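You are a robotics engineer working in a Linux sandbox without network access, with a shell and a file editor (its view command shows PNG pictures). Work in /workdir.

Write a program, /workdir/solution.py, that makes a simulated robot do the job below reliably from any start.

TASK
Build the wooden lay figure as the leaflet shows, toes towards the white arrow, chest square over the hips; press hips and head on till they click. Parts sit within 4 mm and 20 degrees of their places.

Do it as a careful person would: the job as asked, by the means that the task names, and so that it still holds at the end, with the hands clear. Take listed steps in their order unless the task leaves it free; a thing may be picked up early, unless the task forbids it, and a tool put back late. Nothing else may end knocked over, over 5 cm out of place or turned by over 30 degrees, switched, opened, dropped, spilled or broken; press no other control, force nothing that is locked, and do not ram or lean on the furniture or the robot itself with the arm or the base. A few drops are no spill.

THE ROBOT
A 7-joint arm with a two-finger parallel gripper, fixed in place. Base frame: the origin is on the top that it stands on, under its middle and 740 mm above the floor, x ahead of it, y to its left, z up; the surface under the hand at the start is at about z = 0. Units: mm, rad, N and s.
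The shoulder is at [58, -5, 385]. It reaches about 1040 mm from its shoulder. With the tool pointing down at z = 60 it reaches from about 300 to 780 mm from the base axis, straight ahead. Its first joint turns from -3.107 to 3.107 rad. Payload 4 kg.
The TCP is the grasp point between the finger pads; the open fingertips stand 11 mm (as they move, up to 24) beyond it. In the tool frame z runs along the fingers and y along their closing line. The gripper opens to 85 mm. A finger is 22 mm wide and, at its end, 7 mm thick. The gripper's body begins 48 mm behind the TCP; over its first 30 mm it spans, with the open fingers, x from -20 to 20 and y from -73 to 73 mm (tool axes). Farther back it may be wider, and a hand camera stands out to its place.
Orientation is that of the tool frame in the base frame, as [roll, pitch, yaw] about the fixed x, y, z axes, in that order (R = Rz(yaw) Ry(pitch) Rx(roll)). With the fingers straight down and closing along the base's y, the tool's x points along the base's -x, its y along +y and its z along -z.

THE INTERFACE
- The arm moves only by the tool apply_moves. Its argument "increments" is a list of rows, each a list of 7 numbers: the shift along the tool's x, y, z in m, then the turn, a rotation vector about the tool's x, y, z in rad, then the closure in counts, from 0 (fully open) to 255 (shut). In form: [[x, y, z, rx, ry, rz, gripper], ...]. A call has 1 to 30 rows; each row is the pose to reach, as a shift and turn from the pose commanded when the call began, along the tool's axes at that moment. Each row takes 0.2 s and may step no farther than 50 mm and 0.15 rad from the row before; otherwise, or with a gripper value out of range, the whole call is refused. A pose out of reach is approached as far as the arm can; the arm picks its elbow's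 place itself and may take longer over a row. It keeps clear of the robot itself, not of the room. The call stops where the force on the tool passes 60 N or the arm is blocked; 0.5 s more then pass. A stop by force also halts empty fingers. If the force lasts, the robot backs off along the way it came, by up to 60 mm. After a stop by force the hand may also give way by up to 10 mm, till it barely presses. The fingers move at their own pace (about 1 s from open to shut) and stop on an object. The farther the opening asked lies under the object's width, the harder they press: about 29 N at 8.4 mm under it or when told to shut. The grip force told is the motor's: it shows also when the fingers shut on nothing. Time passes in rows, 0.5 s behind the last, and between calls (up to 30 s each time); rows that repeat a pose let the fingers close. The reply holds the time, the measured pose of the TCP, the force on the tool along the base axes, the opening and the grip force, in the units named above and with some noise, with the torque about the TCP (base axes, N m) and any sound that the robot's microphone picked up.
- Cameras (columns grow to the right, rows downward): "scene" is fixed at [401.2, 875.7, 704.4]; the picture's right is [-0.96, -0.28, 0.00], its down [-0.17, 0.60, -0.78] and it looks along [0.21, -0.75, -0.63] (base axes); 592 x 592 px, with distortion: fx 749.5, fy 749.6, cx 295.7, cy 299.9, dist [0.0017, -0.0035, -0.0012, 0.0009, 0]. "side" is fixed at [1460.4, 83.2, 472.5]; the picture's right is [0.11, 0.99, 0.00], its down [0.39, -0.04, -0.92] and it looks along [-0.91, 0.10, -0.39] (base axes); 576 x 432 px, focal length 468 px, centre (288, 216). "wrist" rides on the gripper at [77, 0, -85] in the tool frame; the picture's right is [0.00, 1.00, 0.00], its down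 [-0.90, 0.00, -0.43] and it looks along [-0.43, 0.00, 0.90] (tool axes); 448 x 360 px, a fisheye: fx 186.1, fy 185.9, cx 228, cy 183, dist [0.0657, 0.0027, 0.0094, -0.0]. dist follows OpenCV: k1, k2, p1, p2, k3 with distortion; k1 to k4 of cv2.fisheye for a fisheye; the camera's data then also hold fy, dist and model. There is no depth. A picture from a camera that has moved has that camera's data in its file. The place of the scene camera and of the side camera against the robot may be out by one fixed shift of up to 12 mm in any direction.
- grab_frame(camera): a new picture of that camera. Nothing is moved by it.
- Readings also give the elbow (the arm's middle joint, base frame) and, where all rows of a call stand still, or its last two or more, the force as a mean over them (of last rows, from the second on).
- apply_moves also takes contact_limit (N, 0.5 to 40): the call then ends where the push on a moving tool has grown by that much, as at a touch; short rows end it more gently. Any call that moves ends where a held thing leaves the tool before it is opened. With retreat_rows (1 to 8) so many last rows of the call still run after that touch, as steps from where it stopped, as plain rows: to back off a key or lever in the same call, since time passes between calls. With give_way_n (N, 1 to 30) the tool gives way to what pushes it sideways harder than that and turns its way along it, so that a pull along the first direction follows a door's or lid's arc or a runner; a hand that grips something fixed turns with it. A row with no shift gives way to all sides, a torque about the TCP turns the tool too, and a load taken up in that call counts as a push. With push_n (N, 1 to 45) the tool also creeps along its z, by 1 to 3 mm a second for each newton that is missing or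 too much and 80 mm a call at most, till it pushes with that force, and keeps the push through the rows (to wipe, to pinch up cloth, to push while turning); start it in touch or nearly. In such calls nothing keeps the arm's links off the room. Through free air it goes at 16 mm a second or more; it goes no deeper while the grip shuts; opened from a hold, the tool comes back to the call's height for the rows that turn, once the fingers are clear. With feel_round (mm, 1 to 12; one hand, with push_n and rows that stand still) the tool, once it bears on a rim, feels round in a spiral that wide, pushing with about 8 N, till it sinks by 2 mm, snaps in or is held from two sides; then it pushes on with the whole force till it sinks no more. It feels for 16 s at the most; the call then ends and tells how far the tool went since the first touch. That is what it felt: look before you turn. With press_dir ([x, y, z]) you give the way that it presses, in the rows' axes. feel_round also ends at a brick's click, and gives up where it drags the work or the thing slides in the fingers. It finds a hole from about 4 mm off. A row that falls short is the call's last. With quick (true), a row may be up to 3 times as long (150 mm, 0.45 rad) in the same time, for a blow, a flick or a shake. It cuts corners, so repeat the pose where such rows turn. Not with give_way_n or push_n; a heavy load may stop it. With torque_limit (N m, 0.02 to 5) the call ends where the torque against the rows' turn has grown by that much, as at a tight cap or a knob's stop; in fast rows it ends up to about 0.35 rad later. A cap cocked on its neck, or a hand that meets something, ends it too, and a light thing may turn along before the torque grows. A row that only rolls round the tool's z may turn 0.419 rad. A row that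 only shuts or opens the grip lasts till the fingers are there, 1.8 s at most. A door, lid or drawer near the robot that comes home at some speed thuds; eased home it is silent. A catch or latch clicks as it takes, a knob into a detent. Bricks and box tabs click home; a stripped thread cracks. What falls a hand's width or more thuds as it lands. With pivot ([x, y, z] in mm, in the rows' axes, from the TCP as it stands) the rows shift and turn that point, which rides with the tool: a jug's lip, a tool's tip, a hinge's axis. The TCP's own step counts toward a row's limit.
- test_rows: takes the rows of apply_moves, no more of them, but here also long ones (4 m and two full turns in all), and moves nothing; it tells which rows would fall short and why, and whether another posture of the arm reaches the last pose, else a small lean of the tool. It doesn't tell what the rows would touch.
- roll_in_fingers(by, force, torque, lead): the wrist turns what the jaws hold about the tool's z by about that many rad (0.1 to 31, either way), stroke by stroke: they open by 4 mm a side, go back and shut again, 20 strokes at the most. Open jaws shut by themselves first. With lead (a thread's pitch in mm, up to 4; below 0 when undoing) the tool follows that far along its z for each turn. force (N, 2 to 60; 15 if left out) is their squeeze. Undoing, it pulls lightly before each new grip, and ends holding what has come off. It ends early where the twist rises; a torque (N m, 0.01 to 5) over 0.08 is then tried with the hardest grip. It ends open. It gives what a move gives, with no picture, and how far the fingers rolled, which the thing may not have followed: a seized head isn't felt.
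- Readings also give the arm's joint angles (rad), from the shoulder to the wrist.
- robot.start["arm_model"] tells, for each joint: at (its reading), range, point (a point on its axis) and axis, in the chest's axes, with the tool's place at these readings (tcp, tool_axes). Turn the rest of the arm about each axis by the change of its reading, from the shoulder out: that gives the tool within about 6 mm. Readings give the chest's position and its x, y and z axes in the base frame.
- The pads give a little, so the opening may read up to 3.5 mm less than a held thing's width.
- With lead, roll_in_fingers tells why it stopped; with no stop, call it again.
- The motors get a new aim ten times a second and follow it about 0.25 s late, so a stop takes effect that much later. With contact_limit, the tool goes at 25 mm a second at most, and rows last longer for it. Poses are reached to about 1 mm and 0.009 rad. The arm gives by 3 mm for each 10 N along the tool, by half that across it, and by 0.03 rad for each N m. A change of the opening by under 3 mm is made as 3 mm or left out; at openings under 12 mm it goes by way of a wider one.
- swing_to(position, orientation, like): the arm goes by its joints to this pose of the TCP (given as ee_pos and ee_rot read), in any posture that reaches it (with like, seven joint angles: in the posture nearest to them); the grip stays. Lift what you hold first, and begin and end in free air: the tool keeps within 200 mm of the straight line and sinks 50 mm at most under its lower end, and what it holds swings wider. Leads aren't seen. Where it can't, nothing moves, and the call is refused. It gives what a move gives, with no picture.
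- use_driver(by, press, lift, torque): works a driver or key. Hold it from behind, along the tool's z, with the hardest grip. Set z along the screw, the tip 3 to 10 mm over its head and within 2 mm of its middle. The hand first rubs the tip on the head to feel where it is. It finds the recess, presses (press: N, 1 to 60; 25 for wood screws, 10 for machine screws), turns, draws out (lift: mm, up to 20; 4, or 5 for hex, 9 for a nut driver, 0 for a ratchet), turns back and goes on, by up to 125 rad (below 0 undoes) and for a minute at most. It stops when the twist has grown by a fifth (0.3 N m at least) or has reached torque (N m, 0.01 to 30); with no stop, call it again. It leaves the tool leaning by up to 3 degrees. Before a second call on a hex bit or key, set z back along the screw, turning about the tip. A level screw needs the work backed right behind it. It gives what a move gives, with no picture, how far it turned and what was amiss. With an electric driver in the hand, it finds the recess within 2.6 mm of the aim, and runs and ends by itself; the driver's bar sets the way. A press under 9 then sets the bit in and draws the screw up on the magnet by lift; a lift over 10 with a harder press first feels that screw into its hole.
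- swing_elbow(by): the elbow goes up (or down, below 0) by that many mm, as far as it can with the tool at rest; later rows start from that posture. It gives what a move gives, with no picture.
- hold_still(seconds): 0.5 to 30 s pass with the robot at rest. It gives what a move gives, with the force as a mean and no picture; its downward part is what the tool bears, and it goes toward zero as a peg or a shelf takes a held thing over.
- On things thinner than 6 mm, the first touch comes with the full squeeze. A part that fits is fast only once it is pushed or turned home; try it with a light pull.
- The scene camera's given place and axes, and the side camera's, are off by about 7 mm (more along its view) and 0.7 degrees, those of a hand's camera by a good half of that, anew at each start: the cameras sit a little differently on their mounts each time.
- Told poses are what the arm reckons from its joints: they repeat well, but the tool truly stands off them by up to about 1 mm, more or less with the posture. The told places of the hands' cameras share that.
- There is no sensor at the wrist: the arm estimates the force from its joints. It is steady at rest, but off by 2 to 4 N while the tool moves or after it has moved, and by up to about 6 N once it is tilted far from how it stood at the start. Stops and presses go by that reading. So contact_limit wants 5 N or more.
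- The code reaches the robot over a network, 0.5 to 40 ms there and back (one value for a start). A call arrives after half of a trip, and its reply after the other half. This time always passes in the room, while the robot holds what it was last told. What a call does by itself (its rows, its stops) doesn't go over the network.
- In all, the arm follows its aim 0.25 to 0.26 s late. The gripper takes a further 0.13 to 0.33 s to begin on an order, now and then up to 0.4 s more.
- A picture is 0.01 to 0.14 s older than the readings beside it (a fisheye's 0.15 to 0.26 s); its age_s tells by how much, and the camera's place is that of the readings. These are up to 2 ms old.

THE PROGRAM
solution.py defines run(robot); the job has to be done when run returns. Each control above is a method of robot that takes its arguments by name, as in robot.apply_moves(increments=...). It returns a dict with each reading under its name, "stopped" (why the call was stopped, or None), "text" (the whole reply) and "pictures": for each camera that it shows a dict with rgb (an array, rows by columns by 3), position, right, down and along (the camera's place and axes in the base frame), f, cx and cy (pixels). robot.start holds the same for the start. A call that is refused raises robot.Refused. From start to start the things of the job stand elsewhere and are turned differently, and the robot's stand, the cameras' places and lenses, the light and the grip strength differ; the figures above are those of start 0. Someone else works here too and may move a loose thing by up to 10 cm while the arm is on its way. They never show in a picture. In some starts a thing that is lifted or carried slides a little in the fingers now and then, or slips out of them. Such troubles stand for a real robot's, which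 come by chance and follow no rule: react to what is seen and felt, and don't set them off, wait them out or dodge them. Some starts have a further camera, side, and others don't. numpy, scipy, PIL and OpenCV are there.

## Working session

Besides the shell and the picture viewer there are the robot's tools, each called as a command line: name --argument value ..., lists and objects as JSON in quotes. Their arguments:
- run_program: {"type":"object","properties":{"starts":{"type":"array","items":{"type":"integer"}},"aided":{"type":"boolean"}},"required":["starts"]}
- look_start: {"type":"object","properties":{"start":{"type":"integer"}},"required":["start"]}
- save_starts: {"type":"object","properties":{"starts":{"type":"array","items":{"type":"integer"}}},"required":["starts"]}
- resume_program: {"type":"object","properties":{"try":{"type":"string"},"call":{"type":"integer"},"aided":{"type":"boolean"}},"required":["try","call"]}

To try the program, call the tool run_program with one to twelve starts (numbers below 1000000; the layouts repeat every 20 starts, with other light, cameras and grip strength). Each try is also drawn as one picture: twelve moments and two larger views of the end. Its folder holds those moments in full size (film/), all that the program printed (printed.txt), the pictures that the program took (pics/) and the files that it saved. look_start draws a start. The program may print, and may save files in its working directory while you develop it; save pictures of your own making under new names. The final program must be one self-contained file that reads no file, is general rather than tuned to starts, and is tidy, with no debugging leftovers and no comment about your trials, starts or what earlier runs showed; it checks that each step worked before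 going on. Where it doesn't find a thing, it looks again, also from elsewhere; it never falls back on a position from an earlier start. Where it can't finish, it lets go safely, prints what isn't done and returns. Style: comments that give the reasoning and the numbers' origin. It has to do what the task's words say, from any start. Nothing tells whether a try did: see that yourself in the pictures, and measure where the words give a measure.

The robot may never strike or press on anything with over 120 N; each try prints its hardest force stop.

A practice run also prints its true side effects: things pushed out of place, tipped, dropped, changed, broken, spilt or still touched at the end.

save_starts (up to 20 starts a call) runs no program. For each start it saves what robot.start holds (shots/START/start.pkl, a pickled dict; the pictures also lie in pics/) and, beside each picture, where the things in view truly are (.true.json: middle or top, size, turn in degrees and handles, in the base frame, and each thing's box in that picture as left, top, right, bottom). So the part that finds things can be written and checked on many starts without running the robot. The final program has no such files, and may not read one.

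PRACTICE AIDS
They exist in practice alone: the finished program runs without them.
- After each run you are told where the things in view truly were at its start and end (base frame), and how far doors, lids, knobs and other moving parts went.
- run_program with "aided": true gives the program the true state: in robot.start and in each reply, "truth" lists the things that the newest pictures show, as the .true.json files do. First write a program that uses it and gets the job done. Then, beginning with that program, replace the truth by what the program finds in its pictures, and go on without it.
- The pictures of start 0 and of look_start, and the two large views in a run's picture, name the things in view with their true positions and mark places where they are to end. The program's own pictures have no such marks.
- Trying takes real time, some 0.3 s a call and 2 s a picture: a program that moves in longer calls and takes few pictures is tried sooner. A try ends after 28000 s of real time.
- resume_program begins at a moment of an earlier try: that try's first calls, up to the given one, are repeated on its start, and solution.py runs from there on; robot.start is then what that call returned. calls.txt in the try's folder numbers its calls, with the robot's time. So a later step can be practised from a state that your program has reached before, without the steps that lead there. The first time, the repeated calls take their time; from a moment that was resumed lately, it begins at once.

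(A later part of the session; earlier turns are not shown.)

```bash
cd /workdir; cat src/m_job.py | head -330
```

```text
# --------------------------------------------------------------------------
# Knowing where things are
# --------------------------------------------------------------------------

# Shifts of the tool (its own axes) from which a second and a third picture may be taken.
GLANCES = grid([-30, 0, 30], [-55, -30, 0, 30, 55], [0, -30, -60])


class Watch:
    """Keeps track of the stand and the parts: those in the figure, the loose ones and the missing ones."""

    def __init__(self, driver):
        self.driver, self.room, self.survey = driver, driver.room, Survey(driver)
        self.figure, self.loose, self.missing = None, [], []
        self.hints = []  # where missing parts were last seen, or seem to be
        # What has to be looked at before the work can go on.
        self.to_search = self.to_review = self.stand_lost = False

    @property
    def bodies(self):
        return self.loose + self.figure.bodies + [self.survey.holder, self.survey.leaflet]

    def begin(self):
        views = self.survey.first_look()
        self.figure = Figure(self.survey.stand)
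        self.missing = [Body(kind, self.room.board.pose) for kind, count in PARTS.items() for _ in range(count)]
        self.find(views, (-450, -225), (450, 225))
        self.to_search = bool(self.missing)

    def sharpness(self, tool, points):
        """How well a picture with the tool at this pose would tell where the points are: a 3 x 3 weight."""
        view, load = self.driver.view.moved(tool), self.driver.load
        seen = view.shows(points, 12)
        if load:
            seen[seen] = ~Body(load.kind, tool @ load.pose).hides(view.eye, points[seen])
        rays = points[seen] - view.eye
        rays /= np.sum(rays ** 2, 1, keepdims=True)
        return np.sum(rays ** 2) * np.eye(3) - rays.T @ rays

    def stereo(self, bodies):
        """Three pictures of the bodies: from the two places near by that add most, and last from where the tool is."""
        driver, views = self.driver, []
        home, points = driver.aim @ driver.drift, self.room.points()
        margin = min(5, 0.7 * driver.clearance(home, points))
        subject = np.vstack([thin(body.cloud(), body.shape.radius / 3) for body in bodies])
        tools = [shift(Z * rise) @ home @ shift(offset) for offset in GLANCES for rise in (0, 30)]
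        options = [(tool, self.sharpness(tool, subject)) for tool in tools]
        known = self.sharpness(home, subject) + 1e-6 * np.eye(3)
        while options and len(views) < 2:
            tool, weight = options.pop(int(np.argmin([np.trace(inv(known + weight)) for _, weight in options])))
            if driver.can_glide([(driver.tool, tool), (home, tool)], points, margin):
                driver.glide(tool)
                views.append(driver.look())
                known = known + weight
        driver.glide(home)
        return views + [driver.look()]

    def add(self, part):
        self.loose.append(part)
        self.room.note(part)

    def remove(self, part):
        """Take a part off the table or out of the figure."""
        self.room.clouds.pop(part, None)
        self.loose = [other for other in self.loose if other is not part]
        for seat in self.figure.filled:
            if seat.part is part:
                seat.part, seat.clicked = None, False

    def lose(self, part):
        note("LOST", part.kind)
        self.remove(part)
        self.missing.append(part)
        self.hints, self.to_search = self.hints + [part.middle], True

    def roll_call(self, views):
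        """Check the loose parts that the pictures show from near by; those that have gone are missing."""
        for part in self.loose[:]:
            near = [view for view in views if np.linalg.norm(view.eye - part.middle) < 330]
            probe = Body(part.kind, part.pose)
            match = fit([probe], near, [body for body in self.bodies if body is not part], (3, 2, 2), (1.5, 0.05))[0]
            if probe.seen > 20 and match < 0.75: note("  roll", part.kind, len(near), match, probe.seen)
            if probe.seen > 20 and match < 0.4:
                self.lose(part)

    def follow_figure(self, views):
        self.stand_lost = not self.figure.follow(views, self.bodies)
        self.room.note(*self.figure.bodies)
        if self.stand_lost:
            raise Trouble("the stand is not where it was")

    def examine(self, seat, views, highest=0.0):
        best = self.figure.examine(seat, views, self.bodies, highest)
        self.room.note(*self.figure.bodies)
        return best

    def find(self, views, low, high):
        """Look for the missing parts in a box (low and high x and y in the board's frame)."""
        found, guesses = find_parts(views, self.room.board, low, high, [part.kind for part in self.missing], self.bodies)
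        for part in found:
            note("found", part.kind, part.match, part.middle, part.pose[2, :3])
            self.missing.remove(next(other for other in self.missing if other.kind == part.kind))
            self.add(part)
        self.hints = [guess.middle for guess in guesses]

    def search(self):
        """Look for the missing parts: round where each was last seen, then over the board, then over the whole table.

        Each wide look is followed by close ones at the places that were nearly convincing.
        """
        if any(np.linalg.norm(spot[:2] - self.figure.stand.pose[:2, 3]) < DISC_RADIUS for spot in self.hints):
            self.review()
        for length, back, front in (None, None, None), (350, 105, -125), (525, 200, -200):
            if self.missing and length:
                views = self.survey.overview(length, back, front)
                self.roll_call(views)
                self.find(views, (-length - 100, front - 100), (length + 100, back + 150))
            for spot in self.hints:
                if self.missing:
                    views, local = self.survey.around(spot * [1, 1, 0]), apply(inv(self.room.board.pose), spot)[:2]
                    self.roll_call(views)
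                    self.find(views, local - 150, local + 150)
        self.to_search, self.hints = False, []

    def find_stand(self):
        views = self.survey.around(self.figure.stand.pose[:3, 3])
        if not self.figure.follow(views, self.bodies):
            Group(self.figure.bodies).pose = find_stand(views, self.room.board).pose
        self.follow_figure(views)

    def review(self):
        """Look at the figure from all sides, and check every part in it."""
        figure = self.figure
        top = max(body.cloud()[:, 2].max() for body in figure.bodies)
        views = self.survey.circle(figure.stand.pose, top)
        note("REVIEW", len(views))
        for _ in range(2):  # the parts' turns and the figure's place are found by turns
            self.follow_figure(views)
            fits = [(seat, self.examine(seat, views)) for seat in figure.filled]
        for seat, best in fits:
            # A part that has clicked, or that bears another, is there whatever the pictures say.
            sure = seat.clicked or seat.kind not in ("arm", figure.filled[-1].kind)
            if best.match < 0.45 and best.seen > 60 and not sure:
                self.lose(seat.part)
        # A part that is missed may be in its seat after all.
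        for part in self.missing[:]:
            for seat in figure.vacant(part.kind):
                best = self.examine(seat, views)
                if part in self.missing and best.match > 0.75 and best.seen > 60:
                    self.missing.remove(part)
                    self.seat(part, seat)
        self.to_review = False

    def seat(self, part, seat):
        seat.part = part
        self.figure.arrange()
        self.room.note(*self.figure.bodies)


# --------------------------------------------------------------------------
# The job
# --------------------------------------------------------------------------

# Where the way in is felt for: a honeycomb of 1.5 mm, nearest first. Along x, the way the camera
# looks, errors are half as large again as along y, where the fingers centre the part.
PROBES = sorted(grid(range(-4, 5), range(-3, 4)) @ [[1.5, 0], [0.75, 1.3]], key=lambda p: np.hypot(p[0], 1.5 * p[1]))[:13]
SKEWS = (0.0, 0.26, -0.26, 0.52, -0.52)


class Job:
    """Does, step by step, whatever the state of things says is next."""

    def __init__(self, robot):
        self.driver = Driver(robot)
        self.room, self.watch = self.driver.room, Watch(self.driver)
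        # The held part: its pose in the tool frame and the fingers' opening when it was last sure.
        self.held = self.first_hold = self.grip_width = None
        self.fumbles = 0  # how often it could not be set down from this grasp
        self.unrest = 0.0

    @property
    def figure(self):
        return self.watch.figure

    @property
    def in_hand(self):
        return self.driver.load.pose

    def next_step(self):
        """The step to do next, or None where all is done that can be."""
        watch = self.watch
        if not self.figure:
            return watch.begin
        if watch.stand_lost:
            return watch.find_stand
        if self.held:
            return self.put_down
        if watch.to_search:
            return watch.search
        if watch.to_review:
            return watch.review
        for seat in self.figure.filled:
            if not seat.sits_well() and seat.mended < 3:
                return functools.partial(self.mend, seat)
        for seat in self.figure.seats:
            if not seat.part:
                return functools.partial(self.bring, seat.kind)
        return None

    # ---- Choosing ----

    def planner(self, part, places, without=()):
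        return Planner(self.driver, part, places, self.unrest, without)

    def cover(self, part):
        """The loose parts that lie on top of this one."""
        own = part.cloud()
        below = cKDTree(own[:, :2])

        def covers(points):
            distance, nearest = below.query(points[:, :2], distance_upper_bound=2.0)
            over = np.isfinite(distance)
            return over.sum() > 5 and points[over, 2].mean() > own[nearest[over], 2].mean() + 3
        return [other for other in self.watch.loose if other is not part and covers(other.cloud())]

    def plan_for(self, parts, seats, without=()):
        """The best way found to bring one of the parts to one of the seats, or its first leg; or None."""
        # A lying part suits fewer seats than a standing one, so it has the first choice.
        for standing in (False, True):
            planners = [self.planner(part, seats, without) for part in parts
                        if (part.pose[2, 2] > 0.7) == standing and not self.cover(part)]
            best = cheapest(planner.direct(planner.part.pose) for planner in planners)
            # A second grasp costs about as much as one tight spot does.
            if not best or best.cost > 1.5:
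                best = cheapest(planner.detour(budget=best.cost - 1 if best else np.inf) for planner in planners) or best
            if best:
                return best
        return None

    def choose(self, kind):
        """The next move towards filling a seat of this kind."""
        vacant = self.figure.vacant(kind)
        parts = [part for part in self.watch.loose if part.kind == kind]
        plan = self.plan_for(parts, vacant)
        # An arm's upper face decides from which side the hand hangs it on a shoulder, and that side
        # may be shut. Then the arm that hangs on the other shoulder moves over.
        for seat in self.figure.filled:
            if not plan and seat.kind == kind == "arm" and self.plan_for(parts, [seat], [seat.part]):
                plan = self.planner(seat.part, vacant).direct(seat.part.pose, seat.hover)
        if plan:
            return plan
        # Failing that, the part is brought into the open; the less the fingers have to swivel it, the better.
        self.unrest += 0.2
        for skew in SKEWS:
            for part in parts:
                plan = self.bring_out(part, skew) or self.make_room(part, skew)
                if plan:
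                    return plan
        # Perhaps it does not lie as was thought: it is searched for anew.
        for part in parts:
            self.watch.lose(part)
        self.watch.to_search = True
        raise Trouble(f"there is no way to take the {kind}" if parts else f"the {kind} is nowhere to be seen")

    def bring_out(self, part, skew, without=()):
        """A plan that sets the part down at a roomy spot: properly if that can be, else tilted as it lies now."""
        if all(other in without for other in self.cover(part)):
            for rests, drop in ((safe_rests(part.kind), 0), ([grounded(part.kind, part.pose)], 4)):
                spots = parking(self.room, part, rests)
                plan = len(spots) and self.planner(part, [Place(spots, drop=drop)], without).direct(part.pose, skew=skew)
                if plan:
                    return plan
        return None

    def make_room(self, part, skew):
        """A plan that takes away the loose part which covers this one, or is most in the hand's way to it."""
        crowd = [other for other in self.watch.loose if other is not part and np.linalg.norm(other.middle - part.middle) < 200]
        then = crowd and self.bring_out(part, skew, crowd)
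        if not then:
            return None
        hand = part.pose @ then.pick.reach, swept(then.pick.opening)
        other = min(self.cover(part) or crowd, key=lambda other: self.room.gap(*hand, other.cloud(), 100))
        return next(filter(None, (self.bring_out(other, skew) for skew in SKEWS)), None)

    # ---- Taking ----

    def go(self, posture):
        self.driver.get_clear()
        route = self.driver.route(posture)
        if route is None:
            raise Trouble("there is no clear way for the arm")
        self.driver.swing(route)

    def bring(self, kind):
        plan = self.choose(kind)
        note("PLAN", plan.part.kind, type(plan.put.place).__name__, desc(plan))
        self.approach(plan)
        self.take(plan)
        self.deliver(plan.put)

    def approach(self, plan):
        """Come to BACK_OFF behind the grasp, and see from there just where the part is."""
        driver, watch, part, before = self.driver, self.watch, plan.part, plan.part.pose
        seat = next((seat for seat in self.figure.filled if seat.part is part), None)
        driver.get_clear()
        driver.grip(plan.pick.opening)
        if not seat:
            # Someone may have moved things, so the hand looks before it goes down among them.
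            back = part.pose @ plan.pick.reach @ shift(-BACK_OFF * Z)
            above = driver.track(plan.pick.posture, [shift(Z * height) @ back for height in (40, 80)])
            route = above is not None and driver.route(above[-1])
            if route:
                driver.swing(route)
                watch.roll_call([driver.look()])
        if watch.to_search:
            raise Trouble("something has been moved")
        self.go(plan.pick.posture)
        views = watch.stereo([part])
        if seat:
            watch.follow_figure(views)
            if seat.carrier == "chest":
                watch.examine(self.seat_of("chest"), views)
            watch.examine(seat, views)
        else:
            best_fit(part, views, [body for body in watch.bodies if body is not part])
            note("take", part.kind, len(views), part.match, *gap6(before, part.pose))
            self.room.note(part)
            if part.match < 0.6:
                watch.lose(part)
            watch.roll_call(views)
```

```bash
cd /workdir; cat src/m_job.py | tail -n +331; cat src/f_room.py
```

```text
        if (watch.to_search or pose_gap(part.kind, before, part.pose) > 8
                or not self.planner(part, [plan.put.place]).holds_good(plan)):
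            tidy(part)
            raise Trouble(f"the {part.kind} does not lie as was thought")

    def seat_of(self, kind):
        return next(seat for seat in self.figure.seats if seat.kind == kind)

    def take(self, plan):
        """Grasp the part and lift it."""
        driver, part, pick = self.driver, plan.part, plan.pick
        tool = part.pose @ pick.reach
        back = tool @ shift(-BACK_OFF * Z)
        driver.glide(back)
        stopped = driver.glide(tool, contact_limit=8)
        note(" at", stopped and driver.reading["stopped"], *gap6(tool, driver.tool))
        self.first_hold = inv(driver.tool) @ tool @ inv(pick.grasp)
        arrived = np.linalg.norm(driver.tool[:3, 3] - tool[:3, 3]) < 3
        if arrived:
            driver.grip(pick.width - SQUEEZE)
            driver.rest()
        note(" width", driver.width, pick.width, driver.reading["gripper_force"], *gap6(tool, driver.tool))
        if not arrived or abs(driver.width - pick.width) > 4:
            driver.grip(pick.opening)
            driver.glide(back)
            raise Trouble(f"the fingers did not get hold of the {part.kind}")
        self.held, self.grip_width, self.fumbles = part, driver.width, 0
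        driver.load = Body(part.kind, self.first_hold)
        if plan.lift:
            self.watch.remove(part)
            driver.nudge(Z * plan.lift, step=10, contact_limit=15)
            self.check_hold(driver.look())

    def check_grip(self):
        """Empty fingers shut to the opening that was asked, and hardly press."""
        driver, part = self.driver, self.held
        part.pose = driver.tool @ self.in_hand
        if driver.width < self.grip_width - 5 and driver.reading["gripper_force"] < 5:
            self.held = driver.load = None
            self.watch.lose(part)
            raise Trouble(f"the {part.kind} slipped out of the fingers")

    def check_hold(self, view):
        """See how the part sits in the fingers now.

        One picture tells distance and lean badly, so the pose at the grasp stays the starting
        point, till the picture plainly shows that the part has slid.
        """
        self.check_grip()
        seen, now = view.carried[0], self.in_hand
        seen.pose = view.tool @ self.first_hold
        match = fit([seen], [view], (), (4, 3, 2, 2), (1.0, 0.025))[0]
        first = match
        if match > 0.6 and seen.seen > 20:
            now = inv(view.tool) @ seen.pose
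        if match < 0.8:
            seen.pose = view.tool @ self.first_hold
            slid = fit([seen], [view], (), (10, 7, 5, 3, 2, 2), (3.0, 0.1))[0]
            if slid > max(0.7, match + 0.15) and seen.seen > 20:
                now, match = inv(view.tool) @ seen.pose, slid
                self.first_hold = now = nearest_alike(seen.kind, now, self.in_hand)
        now = nearest_alike(seen.kind, now, self.in_hand)
        note(" hold", first, match, seen.seen, apply(now, mouth(seen.kind)) - apply(self.in_hand, mouth(seen.kind)),
             np.degrees(rotvec(now @ inv(self.in_hand))), self.driver.width)
        self.driver.load.pose, seen.pose = now, view.tool @ now

    # ---- Setting down ----

    def put_down(self):
        """Find a place for the held part as it now sits in the fingers: its seat if that can be, else the board."""
        part = self.held
        self.check_hold(self.driver.look())
        self.fumbles += 1
        due = next((seat.kind for seat in self.figure.seats if not seat.part), None)
        vacant = self.figure.vacant(due) if due == part.kind and self.fumbles < 3 else []
        put = vacant and self.planner(part, vacant).put(inv(self.in_hand), self.grip_width)
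        # At worst it is set down just as it is held, and falls over.
        for rests in ([rest @ spin for rest in safe_rests(part.kind) for spin in spins(part.kind)],
                      [grounded(part.kind, part.pose)]):
            spots = [] if put else parking(self.room, part, rests)
            if len(spots):
                put = self.planner(part, [Place(spots, drop=12)]).put(inv(self.in_hand), self.grip_width)
        if not put:
            raise Trouble(f"there is no place for the {part.kind}")
        note("PUT", part.kind, type(put.place).__name__, put.cost)
        self.deliver(put)

    def deliver(self, put):
        self.go(put.posture)
        if isinstance(put.place, Seat):
            self.insert(put.place, put)
        else:
            self.park(put.place.poses[put.index], put.drop)

    def park(self, pose, drop):
        """Set the held part down on the board."""
        driver, part = self.driver, self.held
        view = driver.look()
        self.check_hold(view)
        self.watch.roll_call([view])
        stopped = driver.glide(shift(Z * drop) @ pose @ inv(self.in_hand), contact_limit=5)
        note(" parked", stopped, *gap6(pose @ inv(self.in_hand), driver.tool))
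        self.let_go()
        part.pose = pose
        self.watch.add(tidy(part))

    def insert(self, seat, put):
        """Bring the hovering part into its seat."""
        driver, watch, views = self.driver, self.watch, []

        def aim(new):
            views.extend(new)
            self.check_hold(views[-1])
            watch.follow_figure(views)
            if seat.carrier == "chest":
                watch.examine(self.seat_of("chest"), views)
            return seat.poses[put.index] @ inv(self.in_hand)

        tool = aim(watch.stereo(self.figure.bodies))
        # A last look from just over the way in sees the part and the figure with the same errors.
        if driver.glide(shift(Z * (seat.depth + 10)) @ tool, contact_limit=8):
            driver.glide(shift(Z * seat.hover) @ tool)
            raise Trouble(f"the {seat.kind} met something on its way down")
        tool = aim([driver.look()])
        driver.clicked = False
        self.lower(seat, self.feel_in(seat, tool), put.drop)

    def feel_in(self, seat, tool):
        """Start the held part on its rod or in its hole; gives the tool's pose for the seat as it was felt.

        The chamfers catch about 1 mm. Where the part bears on the rim instead, it is lifted and tried
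        a little aside: sliding it there would drag the loose stand along.
        """
        driver = self.driver

        def sunk():
            return tool[2, 3] + seat.depth - driver.tool[2, 3]

        across = axes(tool[:3, 1], Z)[:3, :2]
        for offset in PROBES:
            # The hips have two holes; where they catch but stick, they are tried turned a little either way.
            for twist in (0, 0.045, -0.045) if seat.kind == "hips" else (0,):
                tried = shift(across @ offset) @ turn(Z * twist, seat.pose[:3, 3]) @ tool
                driver.glide(shift(Z * (seat.depth + 3)) @ tried, step=15)
                stopped = driver.glide(shift(Z * (seat.depth - 5)) @ tried, step=1.0, contact_limit=5)
                note(" probe", offset, twist, stopped, driver.tool[:3, 3] - tool[:3, 3] - Z * seat.depth, driver.reading["force"])
                self.check_grip()
                # Below the rim it is in the chamfer, or at the head's catch, and a firmer push may do it.
                caught = sunk() > -0.3
                if stopped and caught and sunk() < 3.5:
                    driver.push_down(10, 4.5 - sunk())
                if not stopped or sunk() > 3.5:
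                    return shift((driver.tool - tried)[:3, 3] * [1, 1, 0]) @ tried
                driver.nudge(3 * Z)
                if not caught and not twist:
                    break
        driver.glide(shift(Z * (seat.depth + 5)) @ tool)
        driver.glide(shift(Z * seat.hover) @ tool, step=15)
        self.fumbles += 2  # a new grasp gives a new look at the part
        raise Trouble(f"the {seat.kind} did not find its way in")

    def lower(self, seat, tool, drop):
        """Bring the part down to its seat, press it home if it is one that clicks, let go and look at it."""
        driver, watch, part = self.driver, self.watch, self.held
        if seat.clicks:
            # The click is under 6 mm away. The pads begin to slide at about 28 N, so only a repeated try comes near that.
            driver.push_down(18 + 4 * seat.mended)
            seat.clicked = driver.clicked
            note(" pressed", seat.clicked, driver.tool[:3, 3] - tool[:3, 3], driver.reading["force"])
        elif driver.tool[2, 3] > tool[2, 3] + drop + 2:
            stopped = driver.glide(shift(Z * (drop + 0.5)) @ tool, step=5, contact_limit=10)
            note(" down", stopped and driver.reading["stopped"], driver.tool[:3, 3] - tool[:3, 3], driver.reading["force"], extra(driver.reading))
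        high = 0 if seat.clicked else driver.tool[2, 3] - tool[2, 3]
        self.let_go()
        seat.aside, seat.high, seat.turned = np.zeros(2), 0.0, 0.0
        watch.seat(part, seat)
        watch.to_review = True
        views = watch.stereo([part])
        watch.follow_figure(views)
        best = watch.examine(seat, views, high)
        note(" seated", seat.kind, len(views), best.match, best.seen)
        # Where these pictures leave a doubt, and whenever the figure is complete, it is looked at from all sides.
        watch.to_review = best.match < 0.7 or best.seen < 30 or all(seat.part for seat in self.figure.seats)
        self.unrest = 0.0

    def let_go(self):
        driver = self.driver
        driver.grip(self.grip_width + LET_GO)
        self.held = driver.load = None
        driver.glide(driver.aim @ driver.drift @ shift(-BACK_OFF * Z), step=10)

    def mend(self, seat):
        """Take a seated part again, turn it right and push it down."""
        driver, part = self.driver, seat.part
        seat.mended += 1
        note("MEND", seat.kind, seat.high, np.degrees(seat.turned), seat.clicked)
        plan = self.planner(part, [Place([seat.sitting(0, 0)])]).direct(part.pose, 0)
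        if not plan:
            raise Trouble(f"there is no way to take the {seat.kind} again")
        note("PLAN", desc(plan))
        self.approach(plan)
        if not seat.sits_well():
            self.take(plan)
            tool = seat.sitting(0, 0) @ inv(self.in_hand)
            driver.glide(shift(Z * (driver.tool[2, 3] - tool[2, 3])) @ tool)
            driver.clicked = False
            self.lower(seat, tool, 0)


def cheapest(plans):
    return min((plan for plan in plans if plan), key=lambda plan: plan.cost, default=None)

# --------------------------------------------------------------------------
# Keeping clear, and moving
# --------------------------------------------------------------------------

CUBE = grid([0, 1], [0, 1], [0, 1])


class Room:
    """What stands on the table, as clouds of points, and how far the robot is from it."""

    def __init__(self, kinematics):
        self.kin = kinematics
        # The robot's own mounting plate and mast.
        self.clouds = {"robot": np.vstack([box_points([-105, -175, 0], [115, 210, 105], 20),
                                           box_points([-95, 135, 105], [-45, 185, 900], 25)])}
        self.board = self.stand = None

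    def ground(self, points, rim=0.0):
        """Height of the table, the board or the stand's disc under the points; rim widens the board."""
        points = np.asarray(points, float)
        if self.board is None:
            return np.full(points.shape[:-1], BOARD_TOP)
        local = apply(inv(self.board.pose), points)[..., :2]
        height = np.where((np.abs(local) < BOARD_HALF + rim).all(-1), BOARD_TOP, 0.0)
        return np.where(np.linalg.norm(points[..., :2] - self.stand.pose[:2, 3], axis=-1) < DISC_RADIUS, DISC_TOP, height)

    def points(self, skip=()):
        return np.vstack([cloud for name, cloud in self.clouds.items() if name not in skip])

    def note(self, *bodies):
        for body in bodies:
            self.clouds[body] = body.cloud()

    @staticmethod
    def around(points, spots):
        """The points that a hand working at one of the spots could meet; far ones are thinned out."""
        distance = cKDTree(spots).query(points)[0]
        return np.vstack([points[distance < 70], thin(points[(distance >= 70) & (distance < 290)], 5.0)])

    @staticmethod
    def gap(poses, boxes, points, enough=20.0, too_close=-np.inf):
        """Least distance (up to enough) of boxes that ride with the poses from the points."""
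        least = enough
        low, high = boxes[:, 0].min(0) - enough, boxes[:, 1].max(0) + enough
        for T in np.reshape(poses, (-1, 4, 4)):
            local = (points - T[:3, 3]) @ T[:3, :3]
            local = local[((local > low) & (local < high)).all(1)]
            if len(local):
                least = min(least, box_gap(local, boxes).min())
            if least < too_close:
                break
        return least

    def floor_gaps(self, poses, boxes):
        """For each pose, the least height of the boxes' corners over the board or the table."""
        corners = (boxes[:, None, 0] + CUBE * (boxes[:, None, 1] - boxes[:, None, 0])).reshape(-1, 3)
        poses = np.reshape(poses, (-1, 4, 4))
        corners = corners @ poses[:, :3, :3].transpose(0, 2, 1) + poses[:, None, :3, 3]
        return (corners[..., 2] - self.ground(corners, 1.0)).min(1)

    def floor_gap(self, poses, boxes):
        return self.floor_gaps(poses, boxes).min()

    def arm_gap(self, q, points):
        """Least distance of the links from the points and the table; they are 100 mm thick, and 82 at the hand."""
        T, joints, _ = self.kin.forward(q)
        chain = np.concatenate([joints[:, [3, 5]], (T[:, :3, 3] - 175 * T[:, :3, 2])[:, None]], 1)
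        steps = [(i, s) for i in (0, 1) for s in np.linspace(0, 1, 8)]
        spots = np.array([chain[:, i] + s * (chain[:, i + 1] - chain[:, i]) for i, s in steps])
        gaps = spots[..., 2] - BOARD_TOP
        tall = points[points[:, 2] > spots[..., 2].min() - 100]
        if len(tall):
            gaps = np.minimum(gaps, cKDTree(tall).query(spots)[0])
        return (gaps.min(1) - [50 - 9 * i * s for i, s in steps]).min()
```

```bash
cd /workdir; cat src/g_drive.py src/k_survey.py; cat w/sim.py w/bench.py w/dev_hook.py
```

```text
def closure_for(width):
    """The closure in counts that gives this opening: 0 is 85 mm, 255 is shut."""
    return int(np.clip(round((85.1 - width) / 0.332), 0, 255))


class Driver:
    """Moves the arm clear of what the room holds, works the fingers and takes pictures."""

    CLEAR = 10.0  # mm kept round the hand and its load on the way between places

    def __init__(self, robot):
        self.robot, self.reading = robot, robot.start
        self.kin = Kinematics(robot.start)
        self.room = Room(self.kin)
        self.mountings = {camera: Mounting() for camera in ("wrist", "scene", "side")}
        self.closure, self.clicked, self.random = 0, False, np.random.default_rng(0)
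        self.load = None  # the held part, with its pose in the tool frame
        self.view = None  # the wrist camera's last picture
        self.aim, self.drift = self.told, np.eye(4)

    @property
    def joints(self):
        return np.array(self.reading["joint angles"], float)

    @property
    def width(self):
        return float(self.reading["gripper_width"])

    @property
    def told(self):
        return frame(Rotation.from_euler("xyz", self.reading["ee_rot"]).as_matrix(), self.reading["ee_pos"])

    @property
    def tool(self):
        """The tool's pose. The camera's told place is the finer reading, so the last picture trims it."""
        return self.told @ self.drift

    def clearance(self, poses, points, enough=20.0, too_close=-np.inf):
        """Least distance (up to enough) of the hand and its load, at these tool poses, from the points and the table."""
        solids = [(poses, hand_boxes(self.width))]
        if self.load:
            solids.append((poses @ self.load.pose, self.load.shape.boxes))
        for solid in solids:
            enough = min(enough, self.room.floor_gap(*solid))
            if enough > too_close:
                enough = self.room.gap(*solid, points, enough, too_close)
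        return enough

    def call(self, control, **arguments):
        """Work one of the robot's controls; keep the readings, and whether a click was heard."""
        self.reading = control(**arguments)
        self.clicked |= bool(re.search(r"^heard:.*(click|snap)", self.reading["text"], re.MULTILINE))

    def rest(self):
        self.call(self.robot.hold_still, seconds=0.5)

    def look(self, camera="wrist"):
        """A picture, after a rest that is longer than a picture's age."""
        self.rest()
        picture = self.robot.grab_frame(camera=camera)["pictures"][camera]
        if camera != "wrist":
            return View(picture, self.mountings[camera])
        self.view = View(picture, self.mountings[camera], self.width)
        self.drift = inv(self.told) @ self.view.tool
        if self.load:
            self.view.carried = [Body(self.load.kind, self.view.tool @ self.load.pose)]
        return self.view

    def grip(self, width):
        self.closure = closure_for(width)
        self.move(np.zeros((1, 6)))

    def move(self, rows, **options):
        """Run rows of (shift in mm, turn); tells whether something stopped them."""
        increments = [[*map(float, row[:3] / 1000), *map(float, row[3:]), self.closure] for row in rows]
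        self.call(self.robot.apply_moves, increments=increments, **options)
        stopped = self.reading["stopped"] is not None
        self.aim = self.aim @ frame(turn(rows[-1][3:])[:3, :3], rows[-1][:3])
        # Rows count from the commanded pose, which the arm follows in steps of 1 mm and 0.009 rad.
        # Keeping track of it saves adding that error twice; after a stop it is no longer known.
        miss = inv(self.aim) @ self.told
        if stopped or "push_n" in options or np.linalg.norm(miss[:3, 3]) > 2.5 or np.linalg.norm(rotvec(miss)) > 0.025:
            self.aim = self.told
        return stopped

    def glide(self, goal, step=30.0, **options):
        """A straight move with rows of at most step mm; tells whether something stopped it."""
        way = inv(self.aim @ self.drift) @ goal
        way = np.concatenate([way[:3, 3], rotvec(way)])
        count = int(np.clip(np.ceil(max(np.linalg.norm(way[:3]) / step, np.linalg.norm(way[3:]) / 0.12)), 1, 30))
        return self.move(np.outer(np.arange(1, count + 1) / count, way), **options)

    def nudge(self, offset, **options):
        """A straight move by this offset (base axes) from where the tool is aimed."""
        return self.glide(shift(offset) @ self.aim @ self.drift, **options)

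    def push_down(self, most, far=6.5):
        """Press with a growing force till a click is heard, the force is most or the tool sank far; then ease off.

        The arm gives twice as much along the tool as across it, so a leaning tool has to aim
        that much more along itself, or it would shove the loose stand aside.
        """
        start, idle = self.told, self.reading["force"][2]
        way = np.append(unit(-start[2, :3] * [1, 1, 2]), np.zeros(3))
        sent = sunk = 0.0
        while not self.clicked and self.reading["force"][2] - idle < most and sunk < far and sent < 16:
            self.move([way])
            sent, sunk = sent + 1, (inv(start) @ self.told)[:3, 3] @ way[:3]
            note("  push", sent, sunk, self.reading["force"][2] - idle, self.clicked)
        self.move([-(sent - sunk + 0.3) * way])
        self.aim = self.told

    def get_clear(self):
        """Rise gently till the hand is clear of everything, as a route needs it to be."""
        for _ in range(6):
            if self.clearance(self.tool, self.room.points()) > 3 or self.nudge(20 * Z, contact_limit=10):
                return

    def can_glide(self, ways, points, margin):
        """Whether the straight moves (from, to) are clear, and the arm can follow the first."""
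        poses = np.array([between(*way, share) for way in ways for share in (0.2, 0.4, 0.7, 1)])
        if self.clearance(poses, points, margin + 1, margin) <= margin:
            return False
        postures = self.track(self.joints, poses[[1, 3]])
        return postures is not None and self.room.arm_gap(postures, points) > 8

    def track(self, q, poses):
        """The postures that follow the poses from q on, or None where the arm can't."""
        postures = []
        for goal in poses:
            found, arrived = self.kin.solve(goal, q)
            if not arrived[0] or np.abs(found[0] - q).max() > 1.0:
                return None
            q = found[0]
            postures.append(q)
        return np.array(postures)

    def free(self, a, b, points, margin):
        """Whether the swing from posture a to b is clear."""
        ends = self.kin.forward([a, (a + b) / 2, b])[0]
        way = np.linalg.norm(np.diff(ends[:, :3, 3], axis=0), axis=1).sum()
        q = np.linspace(a, b, int(max(way / 12, np.abs(a - b).max() / 0.08)) + 2)
        return (self.room.arm_gap(q, points) > margin
                and self.clearance(self.kin.forward(q)[0], points, margin + 1, margin) > margin)

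    def route(self, goal):
        """Postures to swing through to reach the posture goal: straight, or over what is in the way."""
        points, ends = self.room.points(), np.array([self.joints, goal])
        poses = self.kin.forward(ends)[0]
        # An end that is itself close to something sets the margin for the leg that touches it.
        margins = [min(self.CLEAR, 0.7 * self.clearance(T, points)) for T in poses]
        if margins[1] < 1.0:
            return None
        if min(margins) > 0.6 * self.CLEAR and self.free(*ends, points, min(margins)):
            return [goal]
        for height in sorted({*(poses[:, 2, 3].max() + 40, poses[:, 2, 3].min() + 60), 200, 290, 380, 470}):
            legs = [self.climb(q, T, height, points, margin) for q, T, margin in zip(ends, poses, margins)]
            if all(legs) and self.free(legs[0][-1], legs[1][-1], points, min(self.CLEAR, 1.4 * max(margins))):
                return legs[0][1:] + legs[1][::-1]
        return None

    def climb(self, q, T, height, points, margin):
        """A clear way from posture q up to a TCP height: straight up, slanting, or first out from under something."""
        rise = height - T[2, 3]
        if rise < 5:
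            return [q]
        inward = -unit(T[:3, 3] * [1, 1, 0])
        ways = [[way / way[2] * rise] for way in (Z, Z + 0.6 * inward, Z - 0.5 * T[:3, 2], Z - 0.6 * inward)]
        ways += [[aside, aside + rise * Z] for aside in (far * heading(k * np.pi / 4) for far in (30, 70) for k in range(8))]
        for way in ways:
            leg = [q]
            for a, b in zip([0 * Z] + way, way):
                end = self.track(leg[-1], [shift(a + (b - a) * s) @ T for s in (0.33, 0.67, 1)])
                if end is None or not self.free(leg[-1], end[-1], points, margin):
                    break
                leg.append(end[-1])
            else:
                return leg
        return None

    def swing(self, route):
        """Swing through the postures, in steps short enough for the robot's limits on a swing's path."""
        for goal in route:
            begin = self.joints
            if np.abs(goal - begin).max() < 0.004:
                continue
            for count in range(int(np.ceil(np.abs(goal - begin).max() / 1.3)), 30):
                q = np.linspace(begin, goal, 2 * count + 1)
                spots = self.kin.forward(q)[0][:, :3, 3]
                bow = spots[1::2] - (spots[:-1:2] + spots[2::2]) / 2
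                if np.linalg.norm(bow, axis=1).max() < 100 and bow[:, 2].min() > -30:
                    break
            for posture in q[2::2]:
                self.swing_to(posture)

    def swing_to(self, posture):
        """One swing; where the robot refuses it, the same way in halves."""
        T = self.kin.forward(posture)[0][0]
        try:
            self.call(self.robot.swing_to, position=T[:3, 3].tolist(), like=posture.tolist(),
                      orientation=Rotation.from_matrix(T[:3, :3]).as_euler("xyz").tolist())
        except self.robot.Refused as refusal:
            if np.abs(posture - self.joints).max() < 0.15:
                raise Trouble(f"the robot refused a swing ({refusal})") from None
            self.swing_to((self.joints + posture) / 2)
            self.swing_to(posture)
        self.aim = T
        if self.reading["stopped"] or np.linalg.norm(self.tool[:3, 3] - T[:3, 3]) > 10:
            self.aim = self.told
            raise Trouble(f"a swing ended early ({self.reading['stopped']})")

    def effort(self, q):
        """What speaks against postures: the way there, and their strain."""
        return 0.3 * np.abs(q - self.joints) @ [1.5, 1.5, 0.7, 1, 0.6, 0.8, 0.4] + self.kin.strain(q)

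    def go_to_any(self, choices, tries=12):
        """Swing to the best of the (cost, tool pose) choices that is clear and in reach; tells if one was."""
        self.get_clear()
        points, found = self.room.points(), []
        for cost, T in sorted(choices, key=lambda choice: choice[0]):
            if len(found) >= tries or (found and cost > min(found)[0]):
                break
            if self.clearance(T, points, 20, self.CLEAR) > 1.5 * self.CLEAR:
                q = self.kin.postures(T)
                if len(q):
                    efforts = self.effort(q)
                    found.append((cost + efforts.min(), q[efforts.argmin()].tolist()))
        for _, q in sorted(found):
            route = self.route(np.array(q))
            if route:
                self.swing(route)
                return True
        return False


# --------------------------------------------------------------------------
# Looking the table over
# --------------------------------------------------------------------------

def camera_poses(eye, target, rolls=12, dips=(0.0, 0.25, 0.5)):
    """Tool poses that put the wrist camera at eye and show target, clear of the fingers.

    A dip shows the target that far above the picture's middle. Gives (dip, pose) pairs.
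    """
    straight = axes(X if abs(unit(target - eye)[0]) < 0.9 else Y, target - eye, eye)
    return [(dip, straight @ turn(Z * roll) @ turn(-X * dip) @ inv(MOUNT))
            for roll in np.arange(rolls) * 2 * np.pi / rolls for dip in dips]


class Survey:
    """Looks the table over: the board, the stand, what is in the way, and the camera's own mounting."""

    def __init__(self, driver):
        self.driver, self.room = driver, driver.room
        self.views = []
        self.holder, self.pins = Body("holder", np.eye(4)), Body("pins", np.eye(4))

    def view_from(self, eye, target, prefer=None):
        """Take a picture of target from eye, or from as near to eye as the arm gets."""
        for nearer in (0, 50, 110):
            moved = eye + nearer * (0.3 * Z - unit(eye * [1, 1, 0]))
            choices = [(0.5 * abs(dip - 0.3) + 0.3 * angle(T[:3, 2], -Z) + (prefer(T) if prefer else 0), T)
                       for dip, T in camera_poses(moved, target)]
            if self.driver.go_to_any(choices):
                self.views.append(self.driver.look())
                return self.views[-1]
        return None

    def find_board(self):
        driver, room = self.driver, self.room
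        # Till the leaflet is found, nothing below its height of 265 mm counts as free.
        room.clouds["unseen"] = grid(span(150, 1000, 15), span(-600, 900, 15), [268])
        driver.glide(shift(Z * max(0, 335 - driver.tool[2, 3])) @ driver.tool)
        self.views.append(driver.look())
        self.scene = driver.look("scene")
        board = find_board([self.scene, *self.views])
        for x in (-130, 130):
            self.view_from(apply(board.pose, [x, 0, 430]), apply(board.pose, [x / 2, 0, 0]))
        board = find_board([self.scene, *self.views])
        wrist = driver.mountings["wrist"]
        fit([board], self.views, reaches=(8, 6, 4, 3), hold=standing, mounting=wrist)
        orient_board(self.views, board)
        self.stand = find_stand(self.views[1:], board)
        fit([self.stand, board], self.views, reaches=(4, 3, 2), hold=standing, mounting=wrist)
        self.board = room.board = board
        room.stand = self.stand
        self.leaflet = find_leaflet([self.scene, *self.views], board)
        del room.clouds["unseen"]
        # Till the parts and the cloth are found, nothing below their height counts as free.
        room.clouds["unseen"] = apply(board.pose, grid(span(-650, 650, 15), span(-250, 350, 15), [115]))
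        self.note_fixtures()

    def note_fixtures(self):
        self.holder.pose = self.pins.pose = self.board.pose
        self.room.note(self.holder, self.pins, self.stand, self.leaflet)
        rim = box_points([*-BOARD_HALF, BOARD_TOP], [*BOARD_HALF, BOARD_TOP], 3)
        self.room.clouds["rim"] = apply(self.board.pose, rim[np.isclose(np.abs(rim[:, :2]), BOARD_HALF).any(1)])

    def calibrate(self):
        """See the stand from four sides, the hand rolled and tilted differently each time."""
        middle, wrist = apply(self.stand.pose, 60 * Z), self.driver.mountings["wrist"]
        for k in range(4):
            side = self.stand.pose[:3, :3] @ heading(np.pi / 4 + k * np.pi / 2)
            self.view_from(middle + 120 * side + 180 * Z, middle, lambda T: 1.5 * angle(T[:3, 0], side))
        fit([self.stand, self.board], self.views, hold=standing, mounting=wrist)

    def around(self, spot):
        """Pictures of a spot and 150 mm round it, from four sides."""
        views = [self.view_from(spot * [1, 1, 0] + 90 * heading(k * np.pi / 2) + 250 * Z, spot) for k in range(4)]
        return [view for view in views if view]

    def circle(self, stand, top):
        """Pictures of a figure of this height: from four sides above its top, and from two before its feet."""
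        spots = [(k * np.pi / 2 + np.pi / 4, top + 50, top - 70) for k in range(4)]
        spots += [(yaw - np.pi / 2, 170, 60) for yaw in (-0.7, 0.7) if top > 180]
        views = [self.view_from(apply(stand, 160 * heading(yaw) + Z * height), apply(stand, Z * target))
                 for yaw, height, target in spots]
        return [view for view in views if view]

    def overview(self, length=350, back=105, front=-125):
        """Pictures from 285 mm up, in two rows along the board, by default to 30 mm past its ends."""
        spots = [(x, y) for y, way in ((back, -1), (front, 1)) for x in way * span(-length, length, 175)]
        views = [self.view_from(apply(self.board.pose, [x, y, 285]), apply(self.board.pose, [0.85 * x, 0.6 * y, 0]))
                 for x, y in spots]
        return [view for view in views if view]

    def first_look(self):
        """Find all that stands on the table but the parts; gives the pictures in which to look for those."""
        self.find_board()
        far = len(self.views)
        self.calibrate()
        self.overview()
        fit([self.stand, self.board], self.views, reaches=(3, 2, 2), hold=standing, mounting=self.driver.mountings["wrist"])
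        self.note_fixtures()
        self.room.clouds["cloth"] = find_cloth(self.views[far:], self.board)
        del self.room.clouds["unseen"]
        return self.views[far:]


from bench import *
def sim(lay,job=None,verbose=True):
    if job is None: job,B=world(lay)
    w=job.watch; out=[]; t0=time.time()
    for i in range(24):
        seat=next((s for s in job.figure.seats if not s.part),None)
        if not seat: break
        try: p=job.choose(seat.kind)
        except Trouble as e:
            for m in w.missing[:]: w.add(m); w.missing.remove(m)
            out.append('FAIL %s'%e); dump(job,f'bench/f{lay}.pkl'); break
        job.driver.reading=dict(job.driver.reading,**{'joint angles':p.put.posture})
        w.remove(p.part); to=isinstance(p.put.place,Seat); d=desc(p).split()
        if to: w.seat(p.part,p.put.place)
        else: p.part.pose=p.put.place.poses[p.put.index]; w.add(tidy(p.part))
        if not to or p.cost>2: out.append('%s%s %.1f %s o%s'%(p.part.kind,'' if to else '>B',p.cost,d[2],d[4][1:]))
        if i>17: out.append('LOOP'); dump(job,f'bench/f{lay}.pkl'); break
    print(lay,'%.0fs'%(time.time()-t0),i,' | '.join(out),flush=True)
if __name__=='__main__':
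    for lay in map(int,sys.argv[1:]): sim(lay)
from lg import *
import glob,re
RUNS={int(r.split('start')[1])%20:r for r in ['015_start40','015_start41','014_start22','015_start43','015_start44','015_start47','015_start48','014_start30','014_start39']+[os.path.basename(d) for d in glob.glob('/workdir/runs/016_*')]}
def first(run):
    return min(int(re.findall(r'ck(\d+)',f)[0]) for f in glob.glob(f'/workdir/runs/{run}/ck*.pkl'))
def prep(lay):
    run=RUNS[lay]; n=first(run); D=L(run); old=CK(run,n)
    ns=sorted(k for k in D['V'] if k<=n)
    w=getattr(old,'watch',None); sv=w.survey if w else old.survey
    T={}
    for l in D['log']:
        if l[0]<=n:
            for t in l[3].get('truth') or []:
                k=[k for k in T if k[0]==t['name'] and np.linalg.norm(np.subtract(k[1],t['centre']))<3]
                if not k: T[(t['name'],tuple(t['centre']))]=t
    views=[D['V'][k] for k in ns]
    print(lay,run,n,len(views),[round(float(np.linalg.norm(v.mounting.error[:3,3])),1) for v in views[:3]],len(T))
    dump(dict(views=views,truth=list(T.values()),board=sv.board.pose,stand=sv.stand.pose,leaflet=sv.leaflet.pose,cloth=old.room.clouds['cloth'],error=old.driver.mountings['wrist'].error,reading=old.driver.reading and {k:v for k,v in old.driver.reading.items() if k!='pictures'},
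      parts=[(p.kind,p.pose) for p in (w.loose if w else old.loose)]),f'/workdir/w/bench/{lay}.pkl')
class Rb:
    def __init__(s,st): s.start=st
def world(lay,parts=True):
    B=undump(f'/workdir/w/bench/{lay}.pkl'); st=pickle.load(open(f'/workdir/shots/{lay}/start.pkl','rb'))
    job=Job(Rb(st)); w=job.watch; sv=w.survey
    job.driver.reading=B['reading']; job.driver.mountings['wrist'].error=B['error']
    for v in B['views']:
        if v.width is not None: v.mounting=job.driver.mountings['wrist']
    sv.board=job.room.board=Body('board',B['board']); sv.stand=job.room.stand=Body('stand',B['stand']); sv.leaflet=Body('leaflet',B['leaflet'])
    sv.note_fixtures(); job.room.clouds['cloth']=B['cloth']; w.figure=Figure(sv.stand)
    if parts:
        f=f'/workdir/w/bench/p{lay}.pkl'
        for k,p in (pickle.load(open(f,'rb')) if os.path.exists(f) else B['parts']): w.add(Body(k,p))
    B['V']=[v for v in B['views'] if v.width is not None][3:]
    return job,B
def judge(parts,truth):
    out=[]; T=[t for t in truth if t['name'].startswith('figure ') and 'stand' not in t['name']]; used=set()
    for b in parts:
        c=[t for t in T if t['name'].endswith(b.kind)]
        tt=min(c,key=lambda t:np.linalg.norm(t['centre']-b.middle))
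        e=np.linalg.norm(b.middle-tt['centre']); dt=np.degrees(angle(b.pose[:3,2],Z))-tt['tilt']
        if b.kind=='ball': dt=min(abs(dt),abs(180-np.degrees(angle(b.pose[:3,2],Z))-tt['tilt']))
        if e<15: used.add(id(tt))
        if e>2.5 or abs(dt)>4 or getattr(b,'match',1)<.85: out.append('%s%s e%.1f dt%d m%.2f'%('FALSE ' if e>15 else '',b.kind,e,dt,getattr(b,'match',1)))
    return out+['MISS %s %s t%d'%(t['name'][7:],t['centre'],t['tilt']) for t in T if id(t) not in used]
if __name__=='__main__':
    os.makedirs('bench',exist_ok=True)
    for lay in sorted(RUNS):
        try: prep(lay); job,B=world(lay); print('   ',judge(job.watch.loose,B['truth']))
        except Exception as e: print(lay,'ERR',repr(e))

import pickle, time, traceback, io, os
np.set_printoptions(suppress=True, precision=2, linewidth=200)
NOTES=[]
def note(*a):
    NOTES.append(' '.join(str(np.round(x,2)) if isinstance(x,(float,np.ndarray,np.floating)) else str(x) for x in a))
    with open('notes.txt','a') as f: f.write('%d %s\n'%(Rec.me.n if Rec.me else 0,NOTES[-1]))
def gap6(a,b):
    return b[:3,3]-a[:3,3], np.degrees(rotvec(b@inv(a)))
def extra(r):
    std=('clock','ee_','force','mean force','ft_t','gripper_','joint','elbow','chest')
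    return ' | '.join(l for l in r['text'].split('\n') if not l.startswith(std))
class Rec:
    me=None
    def __init__(s,robot,n=0): s.r=robot; s.start=robot.start; s.Refused=robot.Refused; s.n=n; s.log=[]; s.t=0; Rec.me=s
    def __getattr__(s,name):
        f=getattr(s.r,name)
        def g(**k):
            s.n+=1; t=time.time()
            r=f(**k); s.t+=time.time()-t
            s.log.append((s.n,name,k,{a:b for a,b in r.items() if a not in('pictures',)}))
            return r
        return g
class Pk(pickle.Pickler):
    def persistent_id(s,o):
        if isinstance(o,type) and globals().get(o.__name__) is o and o.__module__==View.__module__: return ('c',o.__name__)
        if isinstance(o,Shape): return ('s',[k for k,v in SHAPES.items() if v is o][0])
        if isinstance(o,Rec): return ('r',0)
class Un(pickle.Unpickler):
    def persistent_load(s,p): return globals()[p[1]] if p[0]=='c' else SHAPES[p[1]] if p[0]=='s' else Rec.me
def _get(s):
    d=dict(s.__dict__); d.update(field=None,lab=None); d['rgb']=cv2.imencode('.png',s.rgb)[1]; return d
def _set(s,d):
    s.__dict__.update(d); s.rgb=cv2.imdecode(d['rgb'],1)
    s.lab=cv2.GaussianBlur(cv2.cvtColor(s.rgb.astype(np.float32)/255,cv2.COLOR_RGB2Lab),(0,0),0.6)*np.float32([1,2,2])
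View.__getstate__,View.__setstate__=_get,_set
def dump(o,f):
    with open(f,'wb') as h: Pk(h,4).dump(o)
def undump(f): return Un(open(f,'rb')).load()
ALLVIEWS=[]
def _cp(s):
    o=View.__new__(View); o.__dict__.update(s.__dict__); return o
View.__copy__=_cp
class Frozen:
    def __init__(s,d): s.d=d
    def thaw(s):
        o=View.__new__(View); _set(o,s.d); return o
_look=Driver.look
def look(s,camera='wrist'):
    v=_look(s,camera); v.n=Rec.me.n; ALLVIEWS.append(Frozen(_get(v))); return v
Driver.look=look
def blockers(d,t,w,skip=()):
    o=[(getattr(k,'kind',k),round(float(d.room.gap(t,swept(w),c)),1)) for k,c in d.room.clouds.items() if k not in skip]
    return ' '.join('%s:%s'%x for x in o if x[1]<6)+' floor:%.1f'%d.room.floor_gap(t,swept(w))
def desc(p):
    if not p: return 'NONE'
    g=p.put.place.poses[p.put.index]
    return 'c%.1f(%.1f %.1f) L%d,%d d%d o%.0f-%.0f'%(p.cost,p.pick.cost,p.put.cost,np.degrees(angle((p.part.pose@p.pick.reach)[:3,2],-Z)),np.degrees(angle((g@p.pick.grasp)[:3,2],-Z)),p.put.drop,p.pick.opening,p.pick.width)+("" if np.allclose(p.pick.reach,p.pick.grasp) else "skew%d"%np.degrees(np.linalg.norm(rotvec(inv(p.pick.reach)@p.pick.grasp))))
```

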